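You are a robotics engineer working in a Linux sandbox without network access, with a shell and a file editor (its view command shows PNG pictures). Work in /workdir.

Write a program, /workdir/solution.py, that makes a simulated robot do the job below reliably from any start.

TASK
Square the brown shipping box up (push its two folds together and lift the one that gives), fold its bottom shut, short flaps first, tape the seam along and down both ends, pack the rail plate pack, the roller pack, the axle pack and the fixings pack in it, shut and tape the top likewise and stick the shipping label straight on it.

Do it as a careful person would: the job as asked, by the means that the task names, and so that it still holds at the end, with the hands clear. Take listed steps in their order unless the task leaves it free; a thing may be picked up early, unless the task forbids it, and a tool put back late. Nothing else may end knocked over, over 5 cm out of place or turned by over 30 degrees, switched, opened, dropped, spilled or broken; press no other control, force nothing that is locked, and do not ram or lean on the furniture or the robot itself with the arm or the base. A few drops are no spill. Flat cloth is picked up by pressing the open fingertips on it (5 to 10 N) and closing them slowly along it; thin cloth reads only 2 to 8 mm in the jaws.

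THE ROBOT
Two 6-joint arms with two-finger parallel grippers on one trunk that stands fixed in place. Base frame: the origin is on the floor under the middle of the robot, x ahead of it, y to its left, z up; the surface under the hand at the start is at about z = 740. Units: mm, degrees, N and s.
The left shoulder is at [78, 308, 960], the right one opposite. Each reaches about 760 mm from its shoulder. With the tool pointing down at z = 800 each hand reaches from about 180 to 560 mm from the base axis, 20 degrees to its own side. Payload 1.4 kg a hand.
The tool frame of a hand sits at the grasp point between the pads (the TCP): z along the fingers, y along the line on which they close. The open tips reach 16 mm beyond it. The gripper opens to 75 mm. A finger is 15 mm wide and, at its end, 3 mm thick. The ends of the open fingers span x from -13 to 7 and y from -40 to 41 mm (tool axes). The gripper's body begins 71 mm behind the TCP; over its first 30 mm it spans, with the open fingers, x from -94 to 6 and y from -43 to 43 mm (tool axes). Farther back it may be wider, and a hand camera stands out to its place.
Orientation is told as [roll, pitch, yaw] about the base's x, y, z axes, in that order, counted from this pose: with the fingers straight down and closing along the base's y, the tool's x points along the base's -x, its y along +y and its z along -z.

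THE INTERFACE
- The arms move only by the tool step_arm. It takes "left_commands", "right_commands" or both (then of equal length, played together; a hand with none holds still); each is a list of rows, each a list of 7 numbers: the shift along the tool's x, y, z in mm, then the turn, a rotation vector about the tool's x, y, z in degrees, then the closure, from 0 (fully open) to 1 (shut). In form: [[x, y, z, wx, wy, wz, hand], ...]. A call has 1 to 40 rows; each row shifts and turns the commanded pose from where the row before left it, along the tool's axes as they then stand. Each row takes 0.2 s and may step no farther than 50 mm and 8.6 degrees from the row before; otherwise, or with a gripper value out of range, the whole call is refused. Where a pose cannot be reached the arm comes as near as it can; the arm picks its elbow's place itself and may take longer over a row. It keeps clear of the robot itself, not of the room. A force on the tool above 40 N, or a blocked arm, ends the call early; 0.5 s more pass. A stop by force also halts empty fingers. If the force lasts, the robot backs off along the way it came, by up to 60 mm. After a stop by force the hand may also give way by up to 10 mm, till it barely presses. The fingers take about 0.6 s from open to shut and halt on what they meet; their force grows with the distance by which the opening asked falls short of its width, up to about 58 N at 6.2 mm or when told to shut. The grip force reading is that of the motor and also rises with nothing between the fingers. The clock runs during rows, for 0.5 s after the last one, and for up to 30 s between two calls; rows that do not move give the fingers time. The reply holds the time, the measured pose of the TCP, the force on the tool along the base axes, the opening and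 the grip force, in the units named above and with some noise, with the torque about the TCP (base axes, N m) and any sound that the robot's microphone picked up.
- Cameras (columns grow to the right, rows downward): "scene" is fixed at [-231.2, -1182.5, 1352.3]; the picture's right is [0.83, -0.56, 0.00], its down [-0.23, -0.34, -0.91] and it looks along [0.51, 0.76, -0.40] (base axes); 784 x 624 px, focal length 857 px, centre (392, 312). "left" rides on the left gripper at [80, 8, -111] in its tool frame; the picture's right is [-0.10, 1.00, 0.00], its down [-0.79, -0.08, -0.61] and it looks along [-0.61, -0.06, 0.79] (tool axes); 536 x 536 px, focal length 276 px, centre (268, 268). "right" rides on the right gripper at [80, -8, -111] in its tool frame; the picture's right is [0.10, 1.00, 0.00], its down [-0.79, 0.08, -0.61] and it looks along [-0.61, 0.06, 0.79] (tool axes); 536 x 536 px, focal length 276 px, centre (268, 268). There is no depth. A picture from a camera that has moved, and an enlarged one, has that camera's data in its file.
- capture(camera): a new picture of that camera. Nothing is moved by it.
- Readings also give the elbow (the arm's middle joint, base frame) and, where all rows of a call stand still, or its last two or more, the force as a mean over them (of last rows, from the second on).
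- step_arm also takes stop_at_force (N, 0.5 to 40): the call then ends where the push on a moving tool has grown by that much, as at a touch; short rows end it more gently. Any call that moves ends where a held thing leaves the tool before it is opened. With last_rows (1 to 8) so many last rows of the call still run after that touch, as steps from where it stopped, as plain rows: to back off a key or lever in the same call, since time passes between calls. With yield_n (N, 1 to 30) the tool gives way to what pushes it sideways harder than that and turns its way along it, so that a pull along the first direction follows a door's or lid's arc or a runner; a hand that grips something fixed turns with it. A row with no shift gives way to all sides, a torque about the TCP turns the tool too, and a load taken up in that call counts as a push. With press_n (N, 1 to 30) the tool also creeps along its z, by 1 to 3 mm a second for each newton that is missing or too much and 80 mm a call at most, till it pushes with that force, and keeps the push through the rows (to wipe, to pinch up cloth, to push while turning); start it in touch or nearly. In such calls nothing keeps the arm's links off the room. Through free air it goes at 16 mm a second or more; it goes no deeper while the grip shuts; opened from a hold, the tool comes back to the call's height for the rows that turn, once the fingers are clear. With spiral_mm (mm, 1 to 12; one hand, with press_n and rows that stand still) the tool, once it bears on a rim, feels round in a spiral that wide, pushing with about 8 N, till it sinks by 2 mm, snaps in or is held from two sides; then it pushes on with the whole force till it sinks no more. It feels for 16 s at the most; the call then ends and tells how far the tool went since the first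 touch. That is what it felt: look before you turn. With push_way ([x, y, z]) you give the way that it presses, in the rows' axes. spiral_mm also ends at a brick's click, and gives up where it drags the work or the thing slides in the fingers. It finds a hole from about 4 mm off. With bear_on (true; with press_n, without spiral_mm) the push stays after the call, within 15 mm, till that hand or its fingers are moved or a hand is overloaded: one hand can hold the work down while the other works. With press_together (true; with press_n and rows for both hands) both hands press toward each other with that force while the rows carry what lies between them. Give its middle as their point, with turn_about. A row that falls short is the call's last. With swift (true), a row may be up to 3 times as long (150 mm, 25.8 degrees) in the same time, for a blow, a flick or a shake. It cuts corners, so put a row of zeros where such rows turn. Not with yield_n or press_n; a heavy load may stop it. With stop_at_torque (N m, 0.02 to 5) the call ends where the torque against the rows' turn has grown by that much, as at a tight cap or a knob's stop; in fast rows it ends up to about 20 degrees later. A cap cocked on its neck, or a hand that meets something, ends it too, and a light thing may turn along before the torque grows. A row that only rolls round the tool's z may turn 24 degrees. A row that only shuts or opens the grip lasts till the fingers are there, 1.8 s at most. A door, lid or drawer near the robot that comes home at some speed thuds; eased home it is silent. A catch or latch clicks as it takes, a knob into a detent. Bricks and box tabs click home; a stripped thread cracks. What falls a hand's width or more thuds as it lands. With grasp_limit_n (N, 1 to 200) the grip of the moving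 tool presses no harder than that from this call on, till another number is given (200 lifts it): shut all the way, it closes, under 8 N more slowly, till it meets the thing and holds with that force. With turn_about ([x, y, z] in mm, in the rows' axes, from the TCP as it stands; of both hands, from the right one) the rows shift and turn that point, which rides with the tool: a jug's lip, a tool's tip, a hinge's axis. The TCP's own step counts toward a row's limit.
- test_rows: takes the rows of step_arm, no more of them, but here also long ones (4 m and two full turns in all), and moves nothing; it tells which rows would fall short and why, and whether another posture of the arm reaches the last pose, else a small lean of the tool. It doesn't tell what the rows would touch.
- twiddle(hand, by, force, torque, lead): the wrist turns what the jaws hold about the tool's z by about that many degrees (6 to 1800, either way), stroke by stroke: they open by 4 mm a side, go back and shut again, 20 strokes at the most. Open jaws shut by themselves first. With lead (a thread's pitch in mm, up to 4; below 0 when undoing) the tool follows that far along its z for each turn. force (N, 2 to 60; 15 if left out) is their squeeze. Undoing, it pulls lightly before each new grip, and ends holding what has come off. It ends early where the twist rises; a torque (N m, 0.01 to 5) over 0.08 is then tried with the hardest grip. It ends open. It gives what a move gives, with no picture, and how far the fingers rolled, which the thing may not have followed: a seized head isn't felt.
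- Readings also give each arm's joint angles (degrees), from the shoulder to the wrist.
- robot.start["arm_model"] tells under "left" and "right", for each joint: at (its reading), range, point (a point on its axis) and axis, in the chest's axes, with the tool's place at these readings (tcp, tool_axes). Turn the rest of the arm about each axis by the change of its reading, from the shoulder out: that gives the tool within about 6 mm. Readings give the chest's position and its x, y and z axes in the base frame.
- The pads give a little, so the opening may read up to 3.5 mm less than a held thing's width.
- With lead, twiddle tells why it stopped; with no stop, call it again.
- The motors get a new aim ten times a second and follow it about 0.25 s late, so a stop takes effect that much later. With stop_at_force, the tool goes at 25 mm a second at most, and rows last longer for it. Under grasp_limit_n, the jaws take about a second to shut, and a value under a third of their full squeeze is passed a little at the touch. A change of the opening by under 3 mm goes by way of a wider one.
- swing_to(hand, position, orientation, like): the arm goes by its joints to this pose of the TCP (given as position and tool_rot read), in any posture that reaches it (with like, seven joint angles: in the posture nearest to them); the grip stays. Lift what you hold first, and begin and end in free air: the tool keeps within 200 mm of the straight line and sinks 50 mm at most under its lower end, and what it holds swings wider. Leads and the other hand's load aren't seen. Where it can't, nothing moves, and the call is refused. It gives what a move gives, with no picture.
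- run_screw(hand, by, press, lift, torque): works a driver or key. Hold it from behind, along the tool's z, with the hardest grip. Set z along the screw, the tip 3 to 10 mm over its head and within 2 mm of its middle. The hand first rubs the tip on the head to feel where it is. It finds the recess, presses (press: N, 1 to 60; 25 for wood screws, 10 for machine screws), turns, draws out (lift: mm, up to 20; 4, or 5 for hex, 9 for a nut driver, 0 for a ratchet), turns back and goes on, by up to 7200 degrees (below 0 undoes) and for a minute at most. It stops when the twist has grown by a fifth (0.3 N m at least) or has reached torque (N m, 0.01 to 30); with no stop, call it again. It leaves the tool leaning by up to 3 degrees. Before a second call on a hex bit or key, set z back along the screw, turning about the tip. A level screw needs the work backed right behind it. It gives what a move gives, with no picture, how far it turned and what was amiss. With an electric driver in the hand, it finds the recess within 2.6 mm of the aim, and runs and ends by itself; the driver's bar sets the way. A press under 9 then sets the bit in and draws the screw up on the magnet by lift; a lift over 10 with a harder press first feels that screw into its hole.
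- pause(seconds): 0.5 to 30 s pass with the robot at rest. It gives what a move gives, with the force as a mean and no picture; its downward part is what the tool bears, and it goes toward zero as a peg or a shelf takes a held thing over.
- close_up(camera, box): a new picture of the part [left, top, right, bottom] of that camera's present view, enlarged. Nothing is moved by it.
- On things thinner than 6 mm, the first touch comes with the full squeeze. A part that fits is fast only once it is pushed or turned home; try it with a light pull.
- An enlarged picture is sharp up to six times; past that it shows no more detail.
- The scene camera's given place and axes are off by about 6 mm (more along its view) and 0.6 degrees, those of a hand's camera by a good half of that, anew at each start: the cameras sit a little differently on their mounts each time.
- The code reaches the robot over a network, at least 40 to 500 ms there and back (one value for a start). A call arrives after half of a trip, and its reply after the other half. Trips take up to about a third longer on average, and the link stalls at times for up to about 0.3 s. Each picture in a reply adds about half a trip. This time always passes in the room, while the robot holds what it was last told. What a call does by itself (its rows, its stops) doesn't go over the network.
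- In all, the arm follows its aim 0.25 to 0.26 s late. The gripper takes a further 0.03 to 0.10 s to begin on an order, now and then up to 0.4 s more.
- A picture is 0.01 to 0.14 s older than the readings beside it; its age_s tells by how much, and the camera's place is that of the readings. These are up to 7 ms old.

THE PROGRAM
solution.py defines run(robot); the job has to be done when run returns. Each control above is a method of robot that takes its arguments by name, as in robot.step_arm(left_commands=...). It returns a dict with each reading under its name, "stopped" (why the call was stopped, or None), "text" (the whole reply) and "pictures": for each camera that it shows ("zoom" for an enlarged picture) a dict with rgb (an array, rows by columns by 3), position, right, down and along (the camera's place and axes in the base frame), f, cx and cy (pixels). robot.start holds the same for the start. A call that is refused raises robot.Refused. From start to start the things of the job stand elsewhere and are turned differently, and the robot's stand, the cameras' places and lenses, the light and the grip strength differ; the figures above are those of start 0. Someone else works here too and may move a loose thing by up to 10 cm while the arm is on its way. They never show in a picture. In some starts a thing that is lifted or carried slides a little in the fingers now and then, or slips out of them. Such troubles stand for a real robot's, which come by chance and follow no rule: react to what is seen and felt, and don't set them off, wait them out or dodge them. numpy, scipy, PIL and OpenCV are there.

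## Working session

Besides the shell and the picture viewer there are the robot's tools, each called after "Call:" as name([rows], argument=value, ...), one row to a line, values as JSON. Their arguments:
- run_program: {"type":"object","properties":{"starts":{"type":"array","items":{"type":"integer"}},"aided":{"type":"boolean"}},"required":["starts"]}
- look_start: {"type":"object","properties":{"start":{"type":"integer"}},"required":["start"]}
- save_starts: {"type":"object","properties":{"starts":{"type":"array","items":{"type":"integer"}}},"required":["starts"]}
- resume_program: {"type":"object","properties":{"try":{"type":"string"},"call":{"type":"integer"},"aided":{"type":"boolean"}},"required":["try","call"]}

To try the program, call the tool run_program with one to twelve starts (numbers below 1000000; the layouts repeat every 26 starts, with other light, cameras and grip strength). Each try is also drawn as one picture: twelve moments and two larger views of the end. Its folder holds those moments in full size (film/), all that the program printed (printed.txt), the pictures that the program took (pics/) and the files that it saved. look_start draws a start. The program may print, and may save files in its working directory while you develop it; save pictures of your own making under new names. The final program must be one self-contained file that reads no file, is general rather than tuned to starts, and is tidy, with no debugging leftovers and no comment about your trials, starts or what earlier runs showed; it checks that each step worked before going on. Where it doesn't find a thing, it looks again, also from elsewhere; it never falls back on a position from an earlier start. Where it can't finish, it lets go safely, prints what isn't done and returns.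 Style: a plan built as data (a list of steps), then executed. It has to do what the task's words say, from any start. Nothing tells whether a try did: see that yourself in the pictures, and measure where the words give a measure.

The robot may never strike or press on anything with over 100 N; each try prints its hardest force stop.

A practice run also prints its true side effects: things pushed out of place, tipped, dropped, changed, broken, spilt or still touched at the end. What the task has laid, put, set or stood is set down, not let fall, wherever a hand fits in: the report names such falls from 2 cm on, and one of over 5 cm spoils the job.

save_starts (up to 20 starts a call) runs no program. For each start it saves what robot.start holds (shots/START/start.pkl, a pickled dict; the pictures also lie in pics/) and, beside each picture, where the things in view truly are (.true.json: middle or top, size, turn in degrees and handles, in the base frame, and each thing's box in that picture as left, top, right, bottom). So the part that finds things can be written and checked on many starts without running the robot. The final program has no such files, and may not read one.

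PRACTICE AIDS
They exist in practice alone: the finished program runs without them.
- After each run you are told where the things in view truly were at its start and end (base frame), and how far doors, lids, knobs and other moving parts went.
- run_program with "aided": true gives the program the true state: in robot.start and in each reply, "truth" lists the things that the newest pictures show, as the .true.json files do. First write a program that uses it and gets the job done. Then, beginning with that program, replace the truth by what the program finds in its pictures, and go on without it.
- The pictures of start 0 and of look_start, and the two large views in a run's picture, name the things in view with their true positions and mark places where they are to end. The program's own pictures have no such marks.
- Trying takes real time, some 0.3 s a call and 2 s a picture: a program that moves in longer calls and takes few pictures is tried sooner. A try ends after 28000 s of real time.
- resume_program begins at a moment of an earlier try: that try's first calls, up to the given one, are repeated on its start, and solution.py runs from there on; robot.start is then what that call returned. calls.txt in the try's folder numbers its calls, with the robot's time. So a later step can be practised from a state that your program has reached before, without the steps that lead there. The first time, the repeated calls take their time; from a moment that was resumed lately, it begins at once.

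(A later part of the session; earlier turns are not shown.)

```bash
cd /workdir && cat src/g_find.py src/h_look.py src/z_plan.py
```

```text
# ---------------------------------------------------------------- finding the things

RING = np.array([(cos(angle), sin(angle), 0) for angle in range(0, 360, 15)])
GUN_RED = [vec(-103, 62, 25) + 36.2 * RING, vec(-226, 36, 0) + CUBE * (64, 9.5, 15.5)]  # its hub and its handle


def fit_on_table(pictures, colour, solids, frame, blocks, reaches=(14, 7, 4, 3), least=0.4):
    """Shifts and turns a level frame till the solids in it fit the pictures; None if they do not."""

    def placed(numbers):
        return flat_pose(*numbers[:2], frame[2, 3], numbers[2])

    numbers, borne, unsure = fit(pictures, colour, lambda numbers: [apply(placed(numbers), solid) for solid in solids],
                                 place_of(frame), (15, 15, 15), reaches, blocks)
    return placed(numbers) if borne > least and max(unsure) < 4 else None


def find_in_hand(picture, colour, solids, grip):
    """The tool's pose in the frame of what it holds, which may have slid or swung between the pads; None if that is not there."""
    tool = picture.camera @ inverse(MOUNTS[picture.arm.side] @ small_pose(picture.arm.errors[12:]))

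    def shape(six):
        return [apply(tool @ small_pose(six) @ inverse(grip), solid) for solid in solids]

    fits = [fit([picture], colour, shape, (0, 0, 0, 0, swing, 0), (8, 1, 4, 1, 10, 1), (16, 8, 4, 3)) for swing in (0, -25, 25)]
    six, borne, _ = max(fits, key=lambda found: found[1] - abs(found[0][4]) / 300)
    return grip @ inverse(small_pose(six)) if borne > 0.45 else None


def find_flat(pictures, blocks, last):
    solids = flat_shape((0, 0, 0)) - TABLE * EZ
    found = fit_on_table(pictures, "card", solids, last, blocks, least=0.65)
    return fit_on_table(pictures, "card", solids, spot_flat(pictures), blocks, least=0.65) if found is None else found


def find_pack(pictures, name, blocks):
    half = PACKS[name] / 2
    view = top_view(pictures, lambda picture: picture.filled(name), half[2], blocks)
    frame, _ = match(view, [(*-half[:2], *half[:2])], [(*-half[:2] - 20, *half[:2] + 20)], range(0, 180, 10))
    return fit_on_table(pictures, name, [CUBE * half], shifted(frame, half[2] * EZ), blocks)


def find_gun(pictures, blocks):
    view = top_view(pictures, lambda picture: picture.mask("gun"), 48, blocks)
    frame, _ = match(view, [(43, -8, 109, 56), (-110, -12, 18, 12)], [(20, -30, 132, 78), (-130, -40, 30, 40)], range(-180, 180, 8))
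    return fit_on_table(pictures, "gun", GUN_RED, frame @ pose((180, -36, GUN_HEIGHT)), blocks, (20, 12, 6, 4, 3))


def fit_box(pictures, box, blocks):
    """The box, with its skew and upper flaps, that fits the pictures near a guess, and the share of its outline that they bear out."""

    def state(numbers):
        return Box(flat_pose(*numbers[:2], TABLE, numbers[2]), box.turns, zip(FLAPS, numbers[4:]), box.lower, numbers[3])

    spread = (20, 20, 8, 8 if box.turns < 2 and box.upper["left"] < 45 else 1, 6, 6, 8, 8)
    numbers, borne, unsure = fit(pictures, "card", lambda numbers: corners(state(numbers).blocks()),
                                 (*place_of(box.frame), box.skew, *box.upper.values()), spread, (36, 20, 10, 5, 3), blocks)
    return state(numbers), borne * (max(unsure[:3]) < 2.5)


def find_box(pictures, guesses, blocks):
    """Tries some guesses where they are, then wherever the pictures show most card."""
    flats, guesses = [guess for guess in guesses if guess.skew > 85], [guess for guess in guesses if guess.skew <= 85]
    box, borne = max([(None, 0)] + [fit_box(pictures, guess, blocks) for guess in guesses], key=lambda found: found[1])
    base = find_flat(pictures, blocks, flats[0].base) if flats and borne < 0.7 else None
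    if base is not None:
        return tube(base, 0)
    for guess in guesses if borne < 0.7 else ():
        half, yaw = np.abs(apply(inverse(guess.frame), np.vstack(corners(guess.blocks())))).max(axis=0)[:2], place_of(guess.frame)[2]
        view = np.minimum(*(top_view(pictures, lambda picture: picture.mask("card"), share * guess.height, blocks) for share in (0.2, 1.8)))
        frame, _ = match(view, [(*-half, *half)], [(*-half - 30, *half + 30)], yaw + np.arange(-40, 41, 8))
        box, borne = max((box, borne), fit_box(pictures, guess.moved(frame), blocks), key=lambda found: found[1])
    return box if borne > 0.55 else None


def brightness(picture):
    return np.log(picture.hsv[..., 2] + 10)


def find_feeder(pictures):
    """Finds the white label on the dark feeder."""
    frame, _ = match(top_view(pictures, brightness, LABEL_HEIGHT), [(*-LABEL / 2, *LABEL / 2)], [(-30, -58, 82, 58)], range(-72, 73, 6))
    return fit_on_table(pictures, "white", [CUBE[::2] * (*LABEL / 2, 0) + LABEL_HEIGHT * EZ], frame, (), (8, 5, 3, 3))


def bare_table(picture):
    """Where a picture has the table's cool grey."""
    smooth = cv2.GaussianBlur(picture.rgb, (0, 0), 1.5)
    tint = (smooth[..., 2] - smooth[..., 0]) / (smooth.mean(axis=2) + 10)
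    return np.float32((tint > 0.025) & (tint < 0.2) & (smooth[..., 1] > 85))


def find_board(table, flat):
    """Finds the foot of the instruction board, behind the box."""
    behind = (MAP_X > flat[0, 3] + 140) & (np.abs(MAP_Y - apply(flat, HALF_WIDTH * EX)[1]) < 200)
    return match(-table, [(0, -210, 50, 210)], [(-24, -210, 0, 210)], range(-30, 31, 3), behind)[0]


def find_table_edges(table):
    """The table's front and left edge."""
    bare = np.nan_to_num(table) > 0.6
    front = MAP_X[0][np.argmax(bare.mean(axis=0) > 0.25)]
    return front, MAP_Y[::-1, 0][np.argmax(bare[::-1, (MAP_X[0] > front) & (MAP_X[0] < front + 300)].mean(axis=1) > 0.6)]


# ---------------------------------------------------------------- looking

# Joint angles. Those of the survey differ enough to show up the errors of all joints; the lookouts are high above everything.
SURVEY = {"left": [(-30, 42, 52, 76, -39, 103), (-65, 25, 109, 19, 28, 95), (-26, 28, 129, -53, -37, 83),
                   (-49, -20, 148, -15, 14, 22), (-32, 25, 136, -57, -67, -65), (-52, 47, 55, 58, -10, -72)],
          "right": [(-28, 41, 74, 80, 28, -53), (-69, -7, 147, -1, 65, -95), (-33, 26, 113, 53, 58, 98),
                    (43, -16, 97, 79, -29, 102), (56, -6, 147, 9, -51, 89), (51, 30, 97, 71, -46, -94)]}
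LOOKOUTS = {"left": [(-8, 0, 75, 84, 0, 0), (-35, -10, 80, 76, 0, 0), (5, 12, 70, 70, -40, 60)],
            "right": [(-25, 0, 75, 84, 0, 0), (15, -10, 80, 76, 0, 0), (-50, 25, 70, 55, 45, -60)]}
# Where things may stand before they have been seen.
UNSEEN = STAND_BLOCKS + [block(np.eye(4), (130, -1500, 0), (1500, 1500, 830)), block(np.eye(4), (615, -1500, 0), (1500, 1500, 1020)),
                         block(np.eye(4), (-500, 560, 0), (1500, 1500, 2000))]


def lookout(arm, number=0):
    return arm.tool(vec(*LOOKOUTS[arm.side][number]))


def views(job, first):
    """Some pictures, then ever more new ones: from where the cameras are, and from the lookouts."""
    yield first
    yield [job.eyes.shoot(arm) for arm in (None, *job.rig.arms)]
    pictures = []
    for number in range(len(LOOKOUTS["left"])):
        for arm in job.rig.arms:
            job.rig.travel(arm, lookout(arm, number), UNSEEN if job.scene.feeder is None else job.scene.blocks(arm.load.name))
        pictures += [job.eyes.shoot(arm) for arm in (None, *job.rig.arms)]
        yield pictures


def seek(job, name, first, finder):
    for pictures in views(job, first):
        found = finder(pictures)
        if found is not None:
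            return found
    raise Trouble("the %s is not to be seen" % name)


def close_look(job, blocks):
    return job.eyes.look(np.vstack([speckle(each) for each in blocks])[:, :3])


def see_pack(job, name, pictures=None):
    scene = job.scene
    last = scene.packs.get(name, np.eye(4))
    found = seek(job, name + " pack", pictures or close_look(job, [(last, PACKS[name] / 2)]),
                 lambda pictures: find_pack(pictures, name, scene.blocks(name, "table")))
    scene.packs[name] = found @ pose(rot=turn(EZ, 180 * (found[:3, 0] @ last[:3, 0] < 0)))


def see_gun(job, pictures=None):
    scene = job.scene
    scene.gun = seek(job, "tape gun", pictures or job.eyes.look(apply(scene.gun, np.vstack(GUN_RED))),
                     lambda pictures: find_gun(pictures, scene.blocks("gun", "table")))


def see_box(job, pictures=None):
    scene = job.scene
    scene.box = seek(job, "box", pictures or close_look(job, scene.box.blocks()),
                     lambda pictures: find_box(pictures, (scene.box, *scene.doubts), scene.blocks("box", "table")))
    scene.doubts = []
    return scene.box


def expect_box(job):
    """Makes sure that the box still is as it was."""
    last = job.scene.box
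    if strayed(last.frame, see_box(job).frame, 12, 5):
        raise Trouble("the box is no longer where it was")
    return job.scene.box


def survey(job):
    """Looks at the table from many sides, which tells the errors of the arms and cameras and where everything is."""
    rig, eyes, scene = job.rig, job.eyes, job.scene
    for arm in rig.arms:
        rig.travel(arm, lookout(arm), UNSEEN, 0)
    pictures = [eyes.shoot()]
    for arm in rig.arms:
        for joints in SURVEY[arm.side] + LOOKOUTS[arm.side][:1]:
            rig.travel(arm, arm.tool(vec(*joints)), UNSEEN)
            pictures.append(eyes.shoot(arm))
    pictures.append(eyes.shoot())
    flat = calibrate(eyes, pictures)
    rig.aim = {arm: arm.true_pose(command) for arm, command in rig.command.items()}
    if flat is None:
        raise Trouble("the flat box is not to be seen")
    table = top_view(pictures, bare_table, 0)
    scene.box, scene.board, (scene.front_edge, scene.left_edge) = tube(flat, 0), find_board(table, flat), find_table_edges(table)
    scene.feeder = seek(job, "label", pictures, find_feeder)
    see_gun(job, pictures)
    for name in PACKS:
        see_pack(job, name, pictures)
    scene.gun_home = scene.gun


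# ---------------------------------------------------------------- the plan

def put_gun_back(job):
    if strayed(job.scene.gun, job.scene.gun_home, 20, 8):
        slide_gun(job, job.scene.gun_home)
    if strayed(job.scene.gun, job.scene.gun_home, 40, 15):
        raise Trouble("the tape gun is not back in its place")


def hands_clear(job):
    for arm in job.rig.arms:
        job.rig.travel(arm, lookout(arm), UNSEEN if job.scene.feeder is None else job.scene.blocks())


def let_go(job):
    """Stops pressing, sets down what the hands hold and takes them clear."""
    rig, scene = job.rig, job.scene
    rig.move({arm: rig.at(arm) for arm in rig.arms}, rest=2)
    for arm in rig.arms:
        if arm.load.weight and rig.width(arm) < 12:
            arm.load = Load()
        if arm.load.name == "gun":
            lay_gun_down(job)
        elif arm.load.name in PACKS:
            rig.travel(arm, shifted(scene.packs[arm.load.name] @ arm.load.grip, HOVER * EZ), scene.blocks(arm.load.name))
            release_pack(job, arm, scene.packs[arm.load.name])
        elif rig.squeeze[arm]:
            arm.load = Load()
            rig.jaws(arm, min(75, rig.width(arm) + 25))
    hands_clear(job)


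def look_again(job):
    scene = job.scene
    if scene.gun_home is not None:
        pictures = [job.eyes.shoot(arm) for arm in (None, *job.rig.arms)]
        see_box(job, pictures)
        see_gun(job, pictures)
        for name in scene.packs:
            see_pack(job, name, pictures)


def closing(end):
    return [("fold the %s's short flaps" % end, fold_short_flaps), ("turn the box for shutting its %s" % end, set_box_askew),
            ("fold the %s's long flaps" % end, fold_long_flaps), ("tape the %s" % end, tape_seam)]


PLAN = [("find the things", survey),
        ("move the packs out of the way", clear_work_place),
        ("square the box up", square_box),
        ("stand the box bottom up", turn_box, 1),
        *closing("bottom"),
        ("turn the box over", turn_box, 3),
        *[("pack the %s pack" % name, put_in_box, name) for name in STACKS],
        *closing("top"),
        ("stick the label on", stick_label),
        ("see that the label is straight", check_label),
        ("put the tape gun back", put_gun_back),
        ("take the hands clear", hands_clear)]
ATTEMPTS = 4


class Job:
    def __init__(self, robot):
        self.rig, self.scene = Rig(robot), Scene()
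        self.eyes = Eyes(self.rig)

    def manages(self, action, *arguments):
        try:
            action(self, *arguments)
        except (Trouble, self.rig.robot.Refused) as trouble:
            print("Trouble:", trouble)
            return False
        return True

    def gets_through(self, action, *arguments):
        """Tries a step several times, letting go and looking again in between."""
        for _ in range(ATTEMPTS):
            if self.manages(action, *arguments):
                return True
            if not (self.manages(let_go) or self.manages(let_go)) or not self.manages(look_again):
                break
        return False


def run(robot):
    job = Job(robot)
    for number, (_, *step) in enumerate(PLAN):
        if not job.gets_through(*step):
            print("Not done:", "; ".join(text for text, *_ in PLAN[number:]))
            return
    print("The box is packed, taped and labelled.")
```

```bash
cd /workdir && cat src/n_tape.py src/j_packs.py
```

```text
# ---------------------------------------------------------------- taping
# Upright, the gun can be worked only with the hand's camera toward its nose; so that the hand can take it that way round,
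# it is first turned on the table with the other grip.

ROLLER, TAPE_LEG = 12.0, 52.0


def handle_grip(side, at, tilt):
    return pose((at, 36, 0), tool_axes((sin(tilt), 0, -cos(tilt)), side * EY))


WORKING_GRIP = handle_grip(-1, -190, 10)


def gun_load(grip):
    return Load("gun", grip, 4.5, (-115, 45, 0), GUN_BALLS)


def grip_handle(job, grip):
    rig, scene, right = job.rig, job.scene, job.rig.right
    last = scene.gun
    rig.travel(right, last @ grip @ pose(-70 * EZ), scene.blocks(), 70)
    see_gun(job)
    if strayed(last, scene.gun, 20, 8):
        raise Trouble("the tape gun is no longer where it was")
    rig.move({right: rig.settle(right, scene.gun @ grip @ pose(-45 * EZ)) @ scene.gun @ grip}, rest=1)
    if not 14 < rig.grip(right, 200) < 28:
        raise Trouble("the fingers have missed the tape gun's handle")


def slide_gun(job, goal):
    """Slides and turns the gun on the table."""
    rig, scene, right = job.rig, job.scene, job.rig.right
    blocks = scene.blocks("gun")
    grip = handle_grip(1, *choose(right, lambda *grip: [(gun @ handle_grip(1, *grip), blocks) for gun in (scene.gun, goal)], [(-265, -200, -190), (0, 25, 44)], 70))
    grip_handle(job, grip)
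    scene.gun = goal
    rig.move({right: goal @ grip}, rest=2)
    rig.settle(right, goal @ grip)
    rig.jaws(right, 70)
    rig.move({right: goal @ grip @ pose(-80 * EZ)}, rest=1)
    see_gun(job)


def room_to_take(job, gun):
    tool, blocks = gun @ WORKING_GRIP, job.scene.blocks("gun")
    return posture_room(job.rig.right, [(stage, blocks) for stage in (tool, tool @ pose(-70 * EZ), shifted(tool, 90 * EZ))], 70)


def take_gun(job):
    rig, scene, right = job.rig, job.scene, job.rig.right
    if room_to_take(job, scene.gun) < 4:
        places = sorted(itertools.product(range(365, 486, 20), range(-595, -454, 20), (30, 40, 50, 60)), key=lambda place: norm(vec(*place) - (425, -535, 40)))
        slide_gun(job, first_with_room([flat_pose(x, y, TABLE + GUN_HEIGHT, yaw) @ pose(-WORKING_GRIP[:3, 3]) for x, y, yaw in places if x > scene.front_edge + 30],
                                       lambda gun: clearances(moved_balls(gun, GUN_BALLS), scene.blocks("gun", "table")).min() - 20,
                                       lambda gun: room_to_take(job, gun) - 6))
    grip_handle(job, WORKING_GRIP)
    right.load = gun_load(WORKING_GRIP)
    rig.move({right: shifted(scene.gun @ WORKING_GRIP, 90 * EZ)}, rest=1)


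def check_gun_in_hand(job):
    right = job.rig.right
    grip = find_in_hand(job.eyes.shoot(right), "gun", GUN_RED, right.load.grip)
    if grip is None:
        raise Trouble("the tape gun has slipped")
    right.load = gun_load(grip)


def lay_gun_down(job):
    rig, scene, right = job.rig, job.scene, job.rig.right
    tool = scene.gun @ right.load.grip
    rig.travel(right, shifted(tool, 70 * EZ), scene.blocks("gun"))
    rig.move({right: tool}, speed=60, rest=1)
    right.load = Load()
    rig.move({right: tool}, rest=2)
    rig.jaws(right, 70)
    rig.move({right: tool @ pose(-80 * EZ)}, rest=1)
    see_gun(job)


def roller_pose(along, height, tilt):
    """The upright gun's pose in the box's frame."""
    nose, blade = -EZ * cos(tilt) - EX * sin(tilt), EX * cos(tilt) - EZ * sin(tilt)
    return pose((along, 0, height), np.column_stack([nose, blade, np.cross(nose, blade)]))


class Stroke:
    """Leads the gun's roller along the seam's plane and keeps it straight."""

    def __init__(self, job):
        self.rig, self.scene, self.trim = job.rig, job.scene, np.zeros(4)

    def tool(self, along, height, tilt):
        axes = from_rotvec(self.trim[1:]) @ roller_pose(along, height, tilt)[:3, :3]
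        return self.scene.box.frame @ pose((along, self.trim[0], height), axes) @ self.rig.right.load.grip

    def roll(self, *stages, also=()):
        """Each stage is a place along the box, a height, a tilt, and the force along the box and upward; tells where the roller is."""
        right, frame, path = self.rig.right, self.scene.box.frame, []
        gun = inverse(right.load.grip)
        for along, height, tilt, push, lift in stages:
            path.append(right.pressing(self.tool(along, height, tilt), frame[:3, :3] @ (push, 0, lift), gun[:3, 3]))
        self.rig.move({right: path, **dict(also)}, speed=50, spin=20, rest=1)
        asked, got = (inverse(frame) @ tool @ gun for tool in (self.tool(*stages[-1][:3]), self.rig.at(right)))
        askew = to_rotvec(from_rotvec(-self.trim[1:]) @ asked[:3, :3] @ got[:3, :3].T)
        self.trim = np.clip(self.trim * (0.6, 0.85, 0.85, 0.85) + 0.6 * vec(-got[1, 3], *askew), -10, 10)
        return got[:3, 3]


def hold_seam(job):
    """The open left fingers press both long flaps down."""
    rig, box, left = job.rig, job.scene.box, job.rig.left

    def over(height):
        return box.frame @ tip_at((-60, 0, box.top + height), pointing(28, 0, -90))

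    rig.travel(left, over(75), job.scene.blocks("gun"), 70)
    trim = rig.settle(left, over(75))
    rig.move({left: trim @ over(42)})
    left.opening = 44
    rig.move({left: left.pressing(trim @ over(0), -15 * EZ)}, rest=2)
    box.upper.update(far=90.0, near=90.0)


def roll_tape_on(job):
    """Rolls the tape up the right end wall, along the seam and down the left end wall, and cuts it there."""
    rig, scene, box = job.rig, job.scene, job.scene.box
    left, right = rig.arms
    stroke = Stroke(job)
    wall, top, low = END_WALL + ROLLER, box.top + ROLLER, box.top - TAPE_LEG

    def tilt(along):
        return ramp(-along, (-130, -15, 125), (10, 5, -54))

    def pinning(height, along, across, *lean):
        return box.frame @ touching(vec(along, across, box.top + height), EZ, pointing(*lean))

    leaving = [(-wall, low, -54), (-wall - 50, low, -40), (-wall - 50, top + 25, -40)]
    rest = [(along, top, tilt(along)) for along in (25, -20, -70, -120)] + leaving
    swept = np.vstack([right.shape(stroke.tool(*stage))[0] for stage in rest])
    blocks = scene.blocks("box", "gun") + box.blocks(far=90, near=90)
    pin = choose(left, lambda *pin: [(pinning(height, *pin), blocks, swept) for height in (0, 25)],
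                 [(-90, -40, 40), (50, 68, 76), (0, 30, 50), (-48, -30, 0), (-120, -30, 120)], tries=200)
    hold_seam(job)
    rig.travel(right, stroke.tool(wall + 45, low + 10, 10), blocks)
    check_gun_in_hand(job)
    box = expect_box(job)
    stroke.roll((wall + 15, low, 10, 0, 0))
    stroke.roll((wall + 10, low, 10, 0, 0))
    stroke.roll((wall, low, 10, -5, 0))
    felt = stroke.roll((wall, top - 40, 10, -5, 0))[0]
    for height in (-17, *range(-5, 40, 6)):
        if stroke.roll((wall, top + height, 10, -5, 0))[0] < felt - 6:
            break
    else:
        raise Trouble("the roller does not climb the box's edge")
    if stroke.roll((108, top, 10, 0, 0), (108, top, 10, 0, -7))[2] < top - 8:
        raise Trouble("the roller has missed the top of the box")
    for along in (85, 55, 25):
        stroke.roll((along, top, tilt(along), 0, -7))
    rig.move({left: [rig.at(left), shifted(rig.at(left), 30 * EZ)]})
    rig.travel(left, pinning(25, *pin), blocks, 0)
    rig.move({left: [pinning(0, *pin), left.pressing(pinning(0, *pin), -12 * EZ)]}, speed=70)
    for along in (-10, -45, -80, -110, -128):
        stroke.roll((along, top, tilt(along), 0, -7))
    for along in (-140, -148, -156, -164):
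        if stroke.roll((along, top - 8, -54, 0, -3))[2] < top - 9:
            break
    else:
        raise Trouble("the roller does not get over the box's far end")
    stroke.roll((-wall, top - 22, -54, 0, 0))
    bracing = {left: left.pressing(pinning(0, *pin), -16 * EZ - 2.5 * box.frame[:3, 0])}
    for height in (top - 22, top - 44, low - 3):
        stroke.roll((-wall, height, -54, 4.5, 0), also=bracing)
    rig.move({right: [stroke.tool(*stage) for stage in leaving], left: left.pressing(pinning(0, *pin), -12 * EZ)})
    rig.move({left: [pinning(0, *pin), pinning(25, *pin)]})


def taped(pictures, box):
    """Whether pictures show tape on both halves of the seam and on both end walls."""
    stretches = [[(u * end, v, box.top + 1) for u in range(10, 115, 8) for v in (-9, 9)] for end in (1, -1)]
    stretches += [[((END_WALL + 1) * end, v, box.top - down) for down in range(8, 36, 4) for v in (-6, 6)] for end in (1, -1)]
    shares = []
    for points in (apply(box.frame, stretch) for stretch in stretches):
        looks = [sample(picture.mask("tape"), picture.project(points)[0])[picture.sees(points, box.blocks())] for picture in pictures]
        shares.append(max((look.mean() for look in looks if len(look) > 0.6 * len(points)), default=0))
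    return min(shares) > 0.7


def tape_seam(job):
    take_gun(job)
    roll_tape_on(job)
    lay_gun_down(job)
    see_box(job)
    if not any(taped(pictures, job.scene.box) for pictures in views(job, [])):
        raise Trouble("the tape does not run along the whole seam and down both ends")


def set_box_askew(job):
    """Puts the box where, and turned so that, one hand can work along its seam while the other holds it."""
    scene, box = job.scene, job.scene.box
    ends = [roller_pose(END_WALL + 60, box.top - TAPE_LEG, 10), roller_pose(-END_WALL - 60, box.top - TAPE_LEG, -40)]
    gun, blocks = np.vstack([moved_balls(end, GUN_BALLS) for end in ends]), scene.blocks("box", "table", "gun")
    carry_box(job, first_with_room(box_places(scene, (380, -150, -57), range(-45, 31, 15), (0, -5, -10, 4)),
                                   lambda place: clearances(moved_balls(place, gun), blocks).min() - 10,
                                   lambda place: posture_room(job.rig.right, [(place @ end @ WORKING_GRIP, blocks) for end in ends], 20) + 5,
                                   lambda place: carry_stages(scene, box, place, False)[1] - 6,
                                   lambda place: plan_carry(job, box, place, False)[2]))


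# ---------------------------------------------------------------- the packs
# They wait on the left, clear of the work, and go into the middle of the box in two stacks, which leaves the short flaps room to bend.

STACKS = {"rail plate": (27, None), "roller": (-27, None), "axle": (-27, "roller"), "fixings": (27, "rail plate")}
WAITING_LINE, HOVER = 150.0, 52.0


def pack_grip(name, flip, tilt, shift=0.0, lean=0.0):
    """The tool's pose, in a pack's frame, when it holds the pack across its width."""
    tips = (shift, 0, 8 + 26 * abs(sin(lean)) - PACKS[name][2] / 2)
    return pose(rot=turn(EZ, 180 * flip)) @ tip_at(tips, turn(EX, lean) @ turn(EY, -tilt) @ TOOL_DOWN)


def pack_load(name, grip):
    length, _, height = PACKS[name]
    return Load(name, grip, 1.2, balls=[(x * (length - height) / 2, y, 0, height / 2) for x in (-1, -0.5, 0, 0.5, 1) for y in (-8, 8)])


def pick_cases(scene, name, tool):
    return [(shifted(tool, up * EZ), scene.blocks(name)) for up in (0, HOVER)]


def any_grip(job, name):
    """An arm and a grip with which a pack can be taken where it lies, and the room that they have."""
    frame, found = job.scene.packs[name], []
    for arm in job.rig.arms:
        for flip in (0, 1):
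            numbers, room = best_posture(arm, lambda *numbers: pick_cases(job.scene, name, frame @ pack_grip(name, flip, *numbers)),
                                         [(-15, 8, 48), (-8, 0, 8), (-12, 0, 12)], PACKS[name][1] + 20, tries=40)
            found.append((arm, pack_grip(name, flip, *numbers), room))
    return max(found, key=lambda way: way[2] + 25 * (way[0] is job.rig.left))


def take_pack(job, name, arm, grip):
    rig, scene = job.rig, job.scene
    last, width = scene.packs[name], PACKS[name][1]
    rig.travel(arm, shifted(last @ grip, HOVER * EZ), scene.blocks(), width + 24)
    see_pack(job, name)
    if strayed(last, scene.packs[name], 15, 12):
        raise Trouble("the %s pack is no longer where it was" % name)
    tool = scene.packs[name] @ grip
    arm.opening = max(width + vec(24, 18, 12), key=lambda opening: min(5, clearances(arm.shape(tool, opening)[0][:12], scene.blocks(name, "table")).min()))
    rig.move({arm: shifted(tool, 32 * EZ)}, rest=1)
    rig.move({arm: rig.settle(arm, shifted(tool, 32 * EZ)) @ tool}, rest=1)
    if abs(rig.grip(arm, 45) + 2 - width) > 6:
        raise Trouble("the fingers have missed the %s pack" % name)
    along, _, up = (inverse(scene.packs[name]) @ rig.at(arm))[:3, 3]
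    arm.load = pack_load(name, pose((along, grip[1, 3], up), tool_axes(grip[:3, 2] * (1, 0, 1), EY * grip[1, 1])))
    rig.move({arm: shifted(tool, HOVER * EZ)}, rest=1)


def check_pack_in_hand(job, arm):
    name = arm.load.name
    grip = find_in_hand(job.eyes.shoot(arm), name, [CUBE * PACKS[name] / 2], arm.load.grip)
    if grip is None:
        raise Trouble("the %s pack has slipped" % name)
    arm.load = pack_load(name, grip)


def release_pack(job, arm, place):
    """Sets the pack down at a place just under it."""
    rig, width = job.rig, PACKS[arm.load.name][1]
    tool = place @ arm.load.grip
    rig.move({arm: shifted(tool, 10 * EZ)}, rest=1)
    tool = rig.settle(arm, shifted(tool, 10 * EZ)) @ tool
    rig.move({arm: shifted(tool, -2 * EZ)}, speed=60, rest=1)
    arm.load = Load()
    rig.move({arm: tool})
    rig.jaws(arm, width + 11)


def waiting_place(job, name, arm, grip):
    """The free place farthest from the work where an arm can put a pack, and the left one can take it again."""
    scene, left = job.scene, job.rig.left

    def needs(frame, half):
        fingers = [(x, side * (half[1] + 12), 0, 9) for x in (-14, 0, 14) for side in (-1, 1)]
        return moved_balls(frame, np.vstack([speckle((np.eye(4), half * (1, 1, 0))) + (0, 0, 0, 7), fingers]))

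    half, blocks, places = PACKS[name] / 2, scene.blocks(name, "table"), []
    others = np.vstack([(0, 0, 0, 0)] + [needs(frame, PACKS[other] / 2) for other, frame in scene.packs.items() if other != name])
    for x, y, skew in itertools.product(range(240, 600, 14), range(0, int(scene.left_edge) - 25, 14), (0, -20, 20, -45, 45)):
        out = vec(x, y) - ARM_BASE["left"][:2]
        place = flat_pose(x, y, TABLE + half[2], heading(out) + skew)
        outline = apply(place, CUBE * half)
        if outline[:, 0].min() > scene.front_edge + 12 and outline[:, 1].max() < min(scene.left_edge - 14, 400):
            places.append((min(outline[:, 1].min(), WAITING_LINE + 15) + 0.08 * y - 0.08 * abs(norm(out) - 330) - 0.2 * abs(skew), place))
    for _, place in sorted(places, key=lambda pair: -pair[0]):
        if min(clearances(others, [(place, half)]).min(), clearances(needs(place, half), blocks).min()) > 2:
            for turned in (place, place @ pose(rot=turn(EZ, 180))):
                if min(posture_room(each, pick_cases(scene, name, tool), 70) for each, tool in ((arm, turned @ grip), (left, place @ pack_grip(name, 0, 14)))) > 6:
                    return turned
    raise Trouble("there is no free place for the %s pack" % name)


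def set_pack_aside(job, name):
    rig, scene = job.rig, job.scene
    arm, grip, room = any_grip(job, name)
    if room < -4:
        raise Trouble("no hand can take the %s pack" % name)
    place = waiting_place(job, name, arm, grip)
    take_pack(job, name, arm, grip)
    rig.travel(arm, shifted(place @ arm.load.grip, HOVER * EZ), scene.blocks(name))
    scene.packs[name] = place
    check_pack_in_hand(job, arm)
    release_pack(job, arm, place)
    rig.move({arm: shifted(rig.aim[arm], HOVER * EZ)}, rest=1)
    see_pack(job, name)


def clear_work_place(job):
    """Moves the packs that lie where the box and the hands will have to go."""
    scene = job.scene
    for _ in range(2 * len(PACKS)):
        names = [name for name in PACKS if name in scene.packs and apply(scene.packs[name], CUBE * PACKS[name] / 2)[:, 1].min() < WAITING_LINE - 12]
        if not names:
            return
        set_pack_aside(job, next((name for name in names if any_grip(job, name)[2] > 4), names[0]))


def put_in_box(job, name):
    rig, scene, left = job.rig, job.scene, job.rig.left
    across, under = STACKS[name]
    size, floor = PACKS[name], 2 * CARD + (PACKS[under][2] if under else 0)

    def lowering(share, grip, lean, lean_x, lean_y):
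        high = ramp(share, (0.3, 1), (0, 1))
        point = (-2, across * ramp(share, (0.2, 0.6), (1, 0.4)), size[2] / 2 + floor + share * (scene.box.top + FLAP + 28 - floor))
        return scene.box.frame @ pose(point, from_rotvec((lean + high * (lean_y - lean), high * lean_x, 0))) @ grip

    blocks = scene.blocks(name)
    tilt, shift, *leans = choose(left, lambda tilt, shift, *leans: [(lowering(share, pack_grip(name, 0, tilt, shift), *leans), blocks) for share in (0, 1, 0.3, 0.65)],
                                 [(0, 10, 18), (-5, 3, 16), (-10, 0, 10), (-25, 0, 10), (-10, 0, 25)], size[1] + 12)

    def room(flip):
        return posture_room(left, pick_cases(scene, name, scene.packs[name] @ pack_grip(name, flip, tilt, shift)), size[1] + 20)

    if max(room(0), room(1)) < 2:
        set_pack_aside(job, name)
    flip = max((0, 1), key=room)
    scene.packs[name] = scene.packs[name] @ pose(rot=turn(EZ, 180 * flip))
    take_pack(job, name, left, pack_grip(name, 0, tilt, shift))
    rig.travel(left, lowering(1, left.load.grip, *leans), blocks)
    check_pack_in_hand(job, left)
    see_box(job)
    grip, place = left.load.grip, lowering(0, np.eye(4), *leans)
    rig.move({left: [lowering(share, grip, *leans) for share in (1, 0.8, 0.6, 0.3)]})
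    release_pack(job, left, place)
    del scene.packs[name]
    scene.packed[name] = place
    rig.move({left: [lowering(share, grip, *leans) for share in (0.15, 0.3, 0.6, 0.8, 1)]}, speed=150, rest=1)
    if fit_on_table([job.eyes.shoot(left)], name, [CUBE * size / 2], place, scene.blocks("table"), least=0.3) is None:
        raise Trouble("the %s pack is not in its place in the box" % name)
```

```bash
cd /workdir && cat src/k_square.py src/l_carry.py src/m_flaps.py
```

```text
# ---------------------------------------------------------------- squaring the box up

TIP_CORNERS = np.array([(x, y, 0) for x in (-7, 7) for y in (-3, 3)], float)
WEDGE = vec(-45, 0, -23)  # the hollow of the fingers' sloping edge
UPRIGHT, OVERBENT = 97, 135


def touching(point, normal, axes):
    """The pose in which the shut fingertips touch a surface at a point."""
    return tip_at(point + normal * np.max(TIP_CORNERS @ axes.T @ -normal), axes)


def rising_fold(angle):
    """Where the right fold is, in the flat box's frame, when the short walls stand at an angle."""
    return vec(HALF_LENGTH + 2 * HALF_WIDTH * cos(angle) + CARD * sin(angle), 0, CARD + (2 * HALF_WIDTH + 2) * sin(angle))


def backing_pose(flat, angle, away, up, lean_y, roll):
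    """The left fingertips stand on the table behind the left fold, and lean back as the wall rises."""
    axes = pointing(ramp(angle, (25, 70), (30, 45)), lean_y, roll)
    return flat @ touching(vec(FLAT_ENDS[0] - 5 - away, 0, up), EZ, axes)


def lifting_pose(flat, angle, hook, away, up, lean_x, lean_y, late_x, late_y):
    """The right fingers carry the fold on their flat side (hook 0), roll round (1) and take it in their hollow (2).

    Also tells with which of their points they touch it."""
    rolled, depth = min(hook, 1), ramp(angle, (20, 60), (CARD, 24))
    axes = pointing(lean_x + rolled * (late_x - lean_x), lean_y + rolled * (late_y - lean_y), 90 * rolled)
    beside = vec(-1 - 28 * sin(90 * rolled), (2 + 0.3 * depth) * cos(90 * rolled), TIP[2] - depth)
    contact = beside + (hook - rolled) * (WEDGE - beside)
    return flat @ tip_at(rising_fold(angle) + (away, 0, up + (1 - rolled) * 7 * abs(sin(lean_y))), axes, contact), contact


def plan_squaring(job, start):
    """How the hands are to lean, and where the box must be shoved so that it clears the other things when it leans over."""
    left, right = job.rig.arms
    blocks, flat, things = job.scene.blocks("box"), job.scene.box.base, job.scene.blocks("box", "table")
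    for shove in range(0, 121, 15):
        shoved = flat @ pose(shove * EX)
        if all(clearances(speckle(panel), things).min() > 10 for angle in (UPRIGHT, 115, OVERBENT) for panel in tube(shoved, angle).blocks()[:3]):
            break
    backs = [(frame, angle, away, blocks + tube(frame, angle).blocks()) for frame, angle, away in ((flat, UPRIGHT, 0), (flat, start, 15), (shoved, UPRIGHT, 0))]
    lifts = [(frame, angle, hook, away, blocks + tube(frame, angle).blocks()) for frame, angle, hook, away in
             ((flat, start, 0, 14), (flat, 55, 0, 0), (flat, UPRIGHT, 0, 0), (flat, UPRIGHT, 2, 0), (shoved, OVERBENT, 2, 0), (shoved, 85, 2, 15))]
    backing = choose(left, lambda *lean: [(backing_pose(*case[:3], 0, *lean), case[3]) for case in backs], [(-10, 10, 35), (-8, 0, 8)])
    lifting = choose(right, lambda *lean: [(lifting_pose(*case[:4], 0, *lean)[0], case[4]) for case in lifts],
                     [(-4, 0, 4), (-10, 12, 35), (-22, 0, 15), (-15, 0, 15)])
    return backing, lifting, shoved


def square_box(job):
    """Pushes the two folds together, lifts the right one, and holds the walls past square until their creases have set."""
    rig, scene = job.rig, job.scene
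    left, right = rig.arms
    clear_work_place(job)
    flat, start = scene.box.base, min(88 - scene.box.skew, 85)
    back_lean, lift_lean, shoved = plan_squaring(job, start)

    def backing(angle, away=0, up=0):
        return backing_pose(flat, angle, away, up, *back_lean)

    def lifting(angle, hook=0, push=0, down=0, away=0, up=0):
        tool, contact = lifting_pose(flat, angle, hook, away, up, *lift_lean)
        return right.pressing(tool, -push * flat[:3, 0] - down * EZ, contact)

    def squeeze(*stages):
        rig.move({left: [left.pressing(backing(angle), 0.8 * push * flat[:3, 0] - ramp(push, (3, 12), (3, 8)) * EZ)
                         for angle, _, push, _ in stages], right: [lifting(*stage) for stage in stages]}, speed=80, spin=40, rest=1)

    def raise_to(angles):
        squeeze(*[(angle, 0, ramp(angle, (8, 15, 30, 50, 70), (20, 16, 10, 6.5, 4.5)), 0) for angle in angles if angle > start])
        if abs((rig.tip(right) - apply(lifting(angles[-1]), TIP)) @ flat[:3, 0]) > 22:
            raise Trouble("the fold has not risen with the fingers")

    rig.travel(left, backing(start, 15 + start / 3, 50), scene.blocks(), 0)
    rig.travel(right, lifting(start, away=14, up=60), scene.blocks(), 0)
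    expect_box(job)
    scene.doubts = [tube(flat, angle) for angle in (0, 20, 45, 70, 90)]
    rig.move({left: [backing(start, 12, 4), backing(start, 0, 2)], right: [lifting(start, away=14), lifting(start, away=6, up=-1)]}, speed=60)
    if start < 8:
        squeeze((0, 0, 0, 1), (0, 0, 12, 1.5), (8, 0, 16, 0), (8, 0, 20, 0))
    if start < 45:
        raise_to(range(10, 51, 5))
    raise_to((*range(55, 95, 5), UPRIGHT))
    squeeze(*[(UPRIGHT, hook, 4, 0) for hook in (0.25, 0.5, 0.75, 1)])
    right.opening = 55
    squeeze((UPRIGHT, 1, 4, 0), (UPRIGHT, 2, 4, 2))
    if gap(flat, shoved)[0]:
        rig.move({left: left.pressing(backing(UPRIGHT, 2, 10), 4 * shoved[:3, 0])})
        flat = shoved
        rig.move({left: left.pressing(backing(UPRIGHT, 2, 10), 5 * shoved[:3, 0]), right: lifting(UPRIGHT, 2, 4, 2)}, speed=60)
    scene.box = tube(flat, 88)
    rig.move({right: lifting(UPRIGHT + 3, 2, 3, 7)}, rest=1)
    rig.move({left: [backing(UPRIGHT, 2, 5), backing(UPRIGHT, 25, 25), backing(UPRIGHT, 130, 130)]})
    rig.move({right: [lifting(angle, 2, ramp(angle, (100, OVERBENT), (3, 1.5)), 6.5) for angle in range(100, OVERBENT + 1, 5)]}, speed=60, rest=1)
    rig.wait(20)
    rig.move({right: [lifting(angle, 2) for angle in range(OVERBENT, 84, -5)] + [lifting(80, 2, away=15), lifting(80, 2, away=30, up=50)]}, speed=80, rest=1)
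    if abs(see_box(job).skew) > 8:
        raise Trouble("the box does not stay square")


# ---------------------------------------------------------------- carrying and turning the box
# The box hangs between the shut left fingertips, a pivot, and the open right ones, which turn it.

CLAMP_FORCE, CLAMP_POINT, TUMBLE_HEIGHT = 8.0, vec(6, 0, 16), 190.0


def pivot_pose(axle, away, lean_x, lean_y, roll):
    return axle @ touching(-(END_WALL + away) * EX, -EX, pointing(lean_x, lean_y, roll))


def fork_pose(axle, away, cone, sweep):
    across = vec(0, cos(sweep), -sin(sweep))
    along, side = across * sin(cone) - EX * cos(cone), -across * cos(cone) - EX * sin(cone)
    return axle @ tip_at((END_WALL + away) * EX, np.column_stack([side, np.cross(along, side), along]), CLAMP_POINT)


def carry_stages(scene, box, goal, tumble):
    """The stages of a move of the box, as frames on its axle with its turn, and the room that the box has on its way."""
    angle = 90.0 * tumble
    first, last = (box.height, box.moved(goal, True).height) if tumble else [max(box.height, 72.0)] * 2
    lifted = TUMBLE_HEIGHT if tumble else first + (4 if scene.packed else 22)
    stages = [(shifted(blend(box.frame, goal, share), lifted * EZ), share * angle) for share in np.linspace(0, 1, 7)]
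    stages = [(shifted(box.frame, first * EZ), 0.0), *stages, (shifted(goal, last * EZ), angle)]
    hull, things = moved_balls(inverse(stages[0][0]) @ box.middle, box.hull()), scene.blocks("box", "table")
    rooms = [clearances(moved_balls(axle @ pose(rot=turn(EX, -turned)), hull), things).min() for axle, turned in stages]
    return stages, min(rooms[-1], min(rooms[1:]) + max(0, 15 - rooms[0]))


def plan_carry(job, box, goal, tumble):
    """The stages of a move of the box, the hands' poses for them, and the room left."""
    left, right = job.rig.arms
    after, blocks = box.moved(goal, tumble), job.scene.blocks("box")
    stages, box_room = carry_stages(job.scene, box, goal, tumble)
    checks = [(stages[i], away, blocks + state.blocks()) for i, state in ((0, box), (-1, after)) for away in (0, 40)]
    checks += [(stages[i], 0, blocks) for i in (1, 4, 7)]

    def fork_cases(cone, sweep):
        for (axle, turned), away, near in checks:
            tool = fork_pose(axle, away, cone, sweep + turned)
            yield tool, near
            if near is blocks:
                yield right.pressing(tool, -CLAMP_FORCE * axle[:3, 0]), []

    pivot, left_room = best_posture(left, lambda *lean: [(pivot_pose(axle, away, *lean), near) for (axle, _), away, near in checks],
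                                    [(38, 50, 62), (-25, 15, 45), (-50, 0, 50)], tries=40)
    (cone, sweep), right_room = best_posture(right, fork_cases, [(22, 32, 48 if tumble else 82), (-15, 60 - 40 * tumble, 110)], 75, tries=40)

    def hands(stage, away=0.0, force=0.0):
        axle, turned = stage
        return {left: left.pressing(pivot_pose(axle, away, *pivot), force * axle[:3, 0]),
                right: right.pressing(fork_pose(axle, away, cone, sweep + turned), -force * axle[:3, 0], CLAMP_POINT)}

    return stages, hands, min(left_room, right_room, box_room)


def together(moments):
    """Turns a list of poses by arm into lists of poses by arm."""
    return {arm: [moment[arm] for moment in moments] for arm in moments[0]}


def carry_box(job, goal, tumble=False):
    rig, scene, box = job.rig, job.scene, job.scene.box
    stages, hands, room = plan_carry(job, box, goal, tumble)
    if room < -6:
        raise Trouble("there is no room to move the box")
    for arm, tool in hands(stages[0], 40).items():
        rig.travel(arm, tool, scene.blocks(), 75 * (arm is rig.right))
    expect_box(job)
    rig.move(together([hands(stages[0]), hands(stages[0], 0, CLAMP_FORCE)]), speed=60, rest=1)
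    scene.doubts = [box, box.moved(goal, tumble)]
    rig.move(together([hands(stage, 0, CLAMP_FORCE) for stage in stages[1:-1]]), speed=90, spin=22)
    axle, turned = stages[-1]
    rig.move(hands((shifted(axle, -2 * EZ), turned), 0, CLAMP_FORCE), speed=60, rest=1)
    rig.move(together([hands(stages[-1]), hands(stages[-1], 40)]), speed=60, rest=1)
    scene.box, scene.doubts = box.moved(goal, tumble), [box.moved(goal)] * tumble
    if see_box(job).turns != box.turns + tumble or strayed(goal, scene.box.frame, 35, 12):
        raise Trouble("the box has not arrived")


def box_places(scene, usual, shifts, skews):
    """Places for the box round a usual one, the best first; it may overhang the table's edge a little."""
    places = [(max(usual[0], scene.front_edge + 85) + dx, usual[1] + dy, usual[2] + skew) for dx, dy, skew in itertools.product(range(-45, 31, 15), shifts, skews)]
    places.sort(key=lambda place: norm((vec(*place) - usual) * (1, 1, 4)) + 2 * max(0, scene.front_edge + 85 - place[0]))
    return [flat_pose(x, y, TABLE, yaw) for x, y, yaw in places]


def first_with_room(places, *measures):
    """The first place that has ample room by all measures, the cheapest of which comes first, or else the one with most."""
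    best, most, ample = None, -8.0, 14.0
    for place in places:
        room = 99.0
        for measure in measures:
            if room > most + 2:
                room, ample = min(room, measure(place)), ample - (measure is measures[-1])
        if room > most + 2:
            best, most = place, room
        if most > ample:
            break
    if best is None:
        raise Trouble("there is no place with room for this")
    return best


def turn_box(job, turns):
    """Rolls the box away from the robot, a quarter turn at a time, to where the hands can reach into it."""
    scene = job.scene
    while scene.box.turns < turns:
        box = scene.box
        place = first_with_room(box_places(scene, (365, -20, -92), range(-80, 61, 20), (0, -8, 8)),
                                lambda place: 490 - norm(place[:2, 3] - ARM_BASE["left"][:2]) if box.turns == 2 else 99,
                                lambda place: carry_stages(scene, box.moved(place), place, True)[1],
                                lambda place: plan_carry(job, box.moved(place), place, True)[2])
        if gap(box.frame, place)[0] > 12 and plan_carry(job, box, place, True)[2] < 4:
            carry_box(job, place)
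        carry_box(job, place, True)


# ---------------------------------------------------------------- folding the flaps

FINGER_EDGES = [(vec(x, 3 * side, 16), vec(slope_x, slope_y * side, -1))
                for x, slope_x, slope_y in ((7, 0, 0.32), (-8, -0.6, 0.2)) for side in (1, -1)]
SHORT_REST, LONG_REST = 90.0, 53.0  # where creased flaps spring back to


def divider(box, at=0.0, above=0.0):
    """An imagined wall across the top of the box that keeps two hands apart."""
    return block(box.frame, (at - 3, -200, box.top + above), (at + 3, 200, box.top + 200))


def flap_angle(rig, box, arm, name):
    """How far a flap is folded, to judge by the fingertips on it."""
    out, _, up = apply(inverse(box.flap(name, 0)), rig.tip(arm))
    return heading((up, -out)) + heading((math.hypot(out, up), 7))


def short_flap_pose(box, arm, angle, away, early, late, lean_y, roll, aside):
    flap = box.flap(arm.side, angle)
    axes = box.frame[:3, :3] @ pointing(-arm.outward * ramp(angle, (0, 120), (early, late)), lean_y, roll * arm.outward)
    return touching(apply(flap, (CARD + away, aside, ramp(angle, (0, 60, 140), (58, 62, 70)))), flap[:3, 0], axes)


def fold_short_flaps(job):
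    """Bends both short flaps deep into the box, against each other, so that they come to rest level."""
    rig, box = job.rig, job.scene.box
    blocks, postures = job.scene.blocks("box") + [divider(box)], {}
    for arm in rig.arms:
        checks = [(angle, away, blocks + box.blocks(**{arm.side: angle})) for angle, away in ((140, 0), (90, 0), (0, 0), (0, 35))]
        postures[arm] = choose(arm, lambda *posture: [(short_flap_pose(box, arm, angle, away, *posture), near) for angle, away, near in checks],
                               [(30, 40, 55), (18, 26, 36), (-8, 5, 20), (45, 85, 100), (-25, 0, 25)])
        rig.travel(arm, short_flap_pose(box, arm, 0, 35, *postures[arm]), job.scene.blocks(), 0)
    box = expect_box(job)

    def bend(stages):
        rig.move({arm: [arm.pressing(short_flap_pose(box, arm, angle, away, *postures[arm]), -force * box.flap(arm.side, angle)[:3, 0])
                        for angle, away, force in stages] for arm in rig.arms}, rest=1)

    bend([(angle, 0, ramp(angle, (0, 40, 90, 110), (0, 2.4, 2.4, 3.5))) for angle in range(0, 141, 10)])
    bend([(140, 0, 6)])
    rig.wait(12)
    reached = [flap_angle(rig, box, arm, arm.side) for arm in rig.arms]
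    bend([(120, 0, 0), (100, 0, 0), (80, 0, 0), (60, 0, 0), (40, 40, 0)])
    box.upper.update(left=SHORT_REST, right=SHORT_REST)
    box.skew = 0.0
    see_box(job)
    if min(reached) < 120:
        raise Trouble("a short flap has not gone down far enough")


def long_flap_pose(box, arm, name, angle, away, along, *posture, depth=20.0):
    """The pose in which the side of the fingers bears on a long flap's edge, and the way in which they push it."""
    early, late = np.reshape(posture, (2, 3))
    lean_x, lean_y, roll = early + ramp(angle, (15, 90), (0, 1)) * (late - early * (1, 1, 0))
    axes = box.frame[:3, :3] @ pointing(-arm.outward * lean_x, lean_y, roll)
    wall, flap = box.flap(name, 0)[:3, :3], box.flap(name, angle)
    slope = max(angle, *(heading((wall.T @ axes @ way)[::-2] * (1, -1)) for _, way in FINGER_EDGES))
    normal = wall @ vec(cos(slope), 0, sin(slope))
    corner = min((corner for corner, _ in FINGER_EDGES), key=lambda corner: normal @ axes @ corner)
    edge = apply(flap, (CARD, 0, FLAP)) + along * box.frame[:3, 0]
    return tip_at(edge + wall @ vec(sin(slope), 0, -cos(slope)) * depth + away * normal, axes, corner), -normal


def plan_long_flap(job, arm, name, along, *others):
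    box, blocks = job.scene.box, job.scene.blocks("box")
    checks = [(angle, away, depth, blocks + box.blocks(**{name: angle}) + [divider(box, -60 * arm.outward, 90)] * (angle > 80))
              for angle, away, depth in ((0, 0, 20), (90, 0, 20), (0, 25, 20), (15, 0, 36), (50, 0, 20))]

    def cases(*posture):
        for angle, away, depth, near in checks:
            tool, push = long_flap_pose(box, arm, name, angle, away, along, *posture, depth=depth)
            too_steep = max(0.0, -push[2] - sin(32)) if angle == 0 else 0.0
            yield shifted(tool, -EZ * (200 * too_steep + 20 * (too_steep > 0))), near, *others

    posture = choose(arm, cases, [(-10, 25, 60), (-30, 10, 50), (-120, 0, 120), (0, 30, 55), (-10, 15, 45), (-50, 0, 50)], tries=250)
    return lambda angle, away=0: long_flap_pose(job.scene.box, arm, name, angle, away, along, *posture)


def push_long_flap(job, arm, name, way, brace):
    """Folds a long flap with no more force than it takes; brace gives the other hand's pose for the force to be met."""
    rig, box = job.rig, job.scene.box
    other, force, angle = rig.other(arm), 3.5, 0.0
    rig.move({arm: way(0)[0], other: brace(np.zeros(3))}, speed=70, rest=1)
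    frame, anchor = box.frame, rig.tip(other)
    for _ in range(24):
        push = way(min(angle + 6, 90))[1] * force
        rig.move({arm: arm.pressing(way(min(angle + 12, 92))[0], push), other: brace(-level(push))}, speed=70, rest=1)
        box.frame = shifted(frame, frame[:3, 1] * (frame[:3, 1] @ (rig.tip(other) - anchor)))
        before, angle = angle, flap_angle(rig, box, arm, name)
        force = min(16.0, max(2.5, force + ramp(angle - before, (2, 10, 14, 22), (1.8, 0, 0, -1.8))))
        if angle > 86:
            box.upper[name] = 90.0
            return
    raise Trouble("the %s flap does not fold" % name)


def fold_long_flaps(job):
    """The left hand folds the far flap while the right backs the box, then holds it down while the right folds the near one."""
    rig, scene, box = job.rig, job.scene, job.scene.box
    left, right = rig.arms
    blocks = scene.blocks()
    far = plan_long_flap(job, left, "far", -20)
    swept = np.vstack([left.shape(far(angle)[0], 0)[0] for angle in (0, 50, 90)])
    wall = box.flap("near", 0)

    def backing(away, *lean):
        return touching(apply(wall, (CARD + away, -20, -14)), wall[:3, 0], box.frame[:3, :3] @ pointing(*lean))

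    lean = choose(right, lambda *lean: [(backing(away, *lean), blocks, swept) for away in (0, 30)], [(-50, -15, 10), (40, 52, 65), (-90, 0, 90)])
    box.upper["far"] = 90.0
    near = plan_long_flap(job, right, "near", 15, left.shape(far(90)[0], 0)[0])
    box.upper["far"] = 0.0
    rig.travel(right, backing(30, *lean), blocks, 0)
    rig.travel(left, far(0, 25)[0], blocks, 0)
    box = expect_box(job)
    push_long_flap(job, left, "far", far, lambda force: right.pressing(backing(0, *lean), force))
    down = far(90)[0]
    rig.move({left: left.pressing(down, -18 * EZ), right: [backing(25, *lean), near(0, 20)[0]]})
    push_long_flap(job, right, "near", near, lambda force: left.pressing(down, 0.8 * force - 18 * EZ))
    ways = {left: far, right: near}
    rig.move({arm: arm.pressing(way(90)[0], -9 * EZ) for arm, way in ways.items()})
    rig.wait(15)
    rig.move({arm: [way(70)[0], way(50)[0], way(45, 30)[0]] for arm, way in ways.items()}, rest=2)
    box.upper.update(far=LONG_REST, near=LONG_REST)
    box = see_box(job)
    if min(box.upper["far"], box.upper["near"]) < 40:
        raise Trouble("a long flap springs back too far")
```

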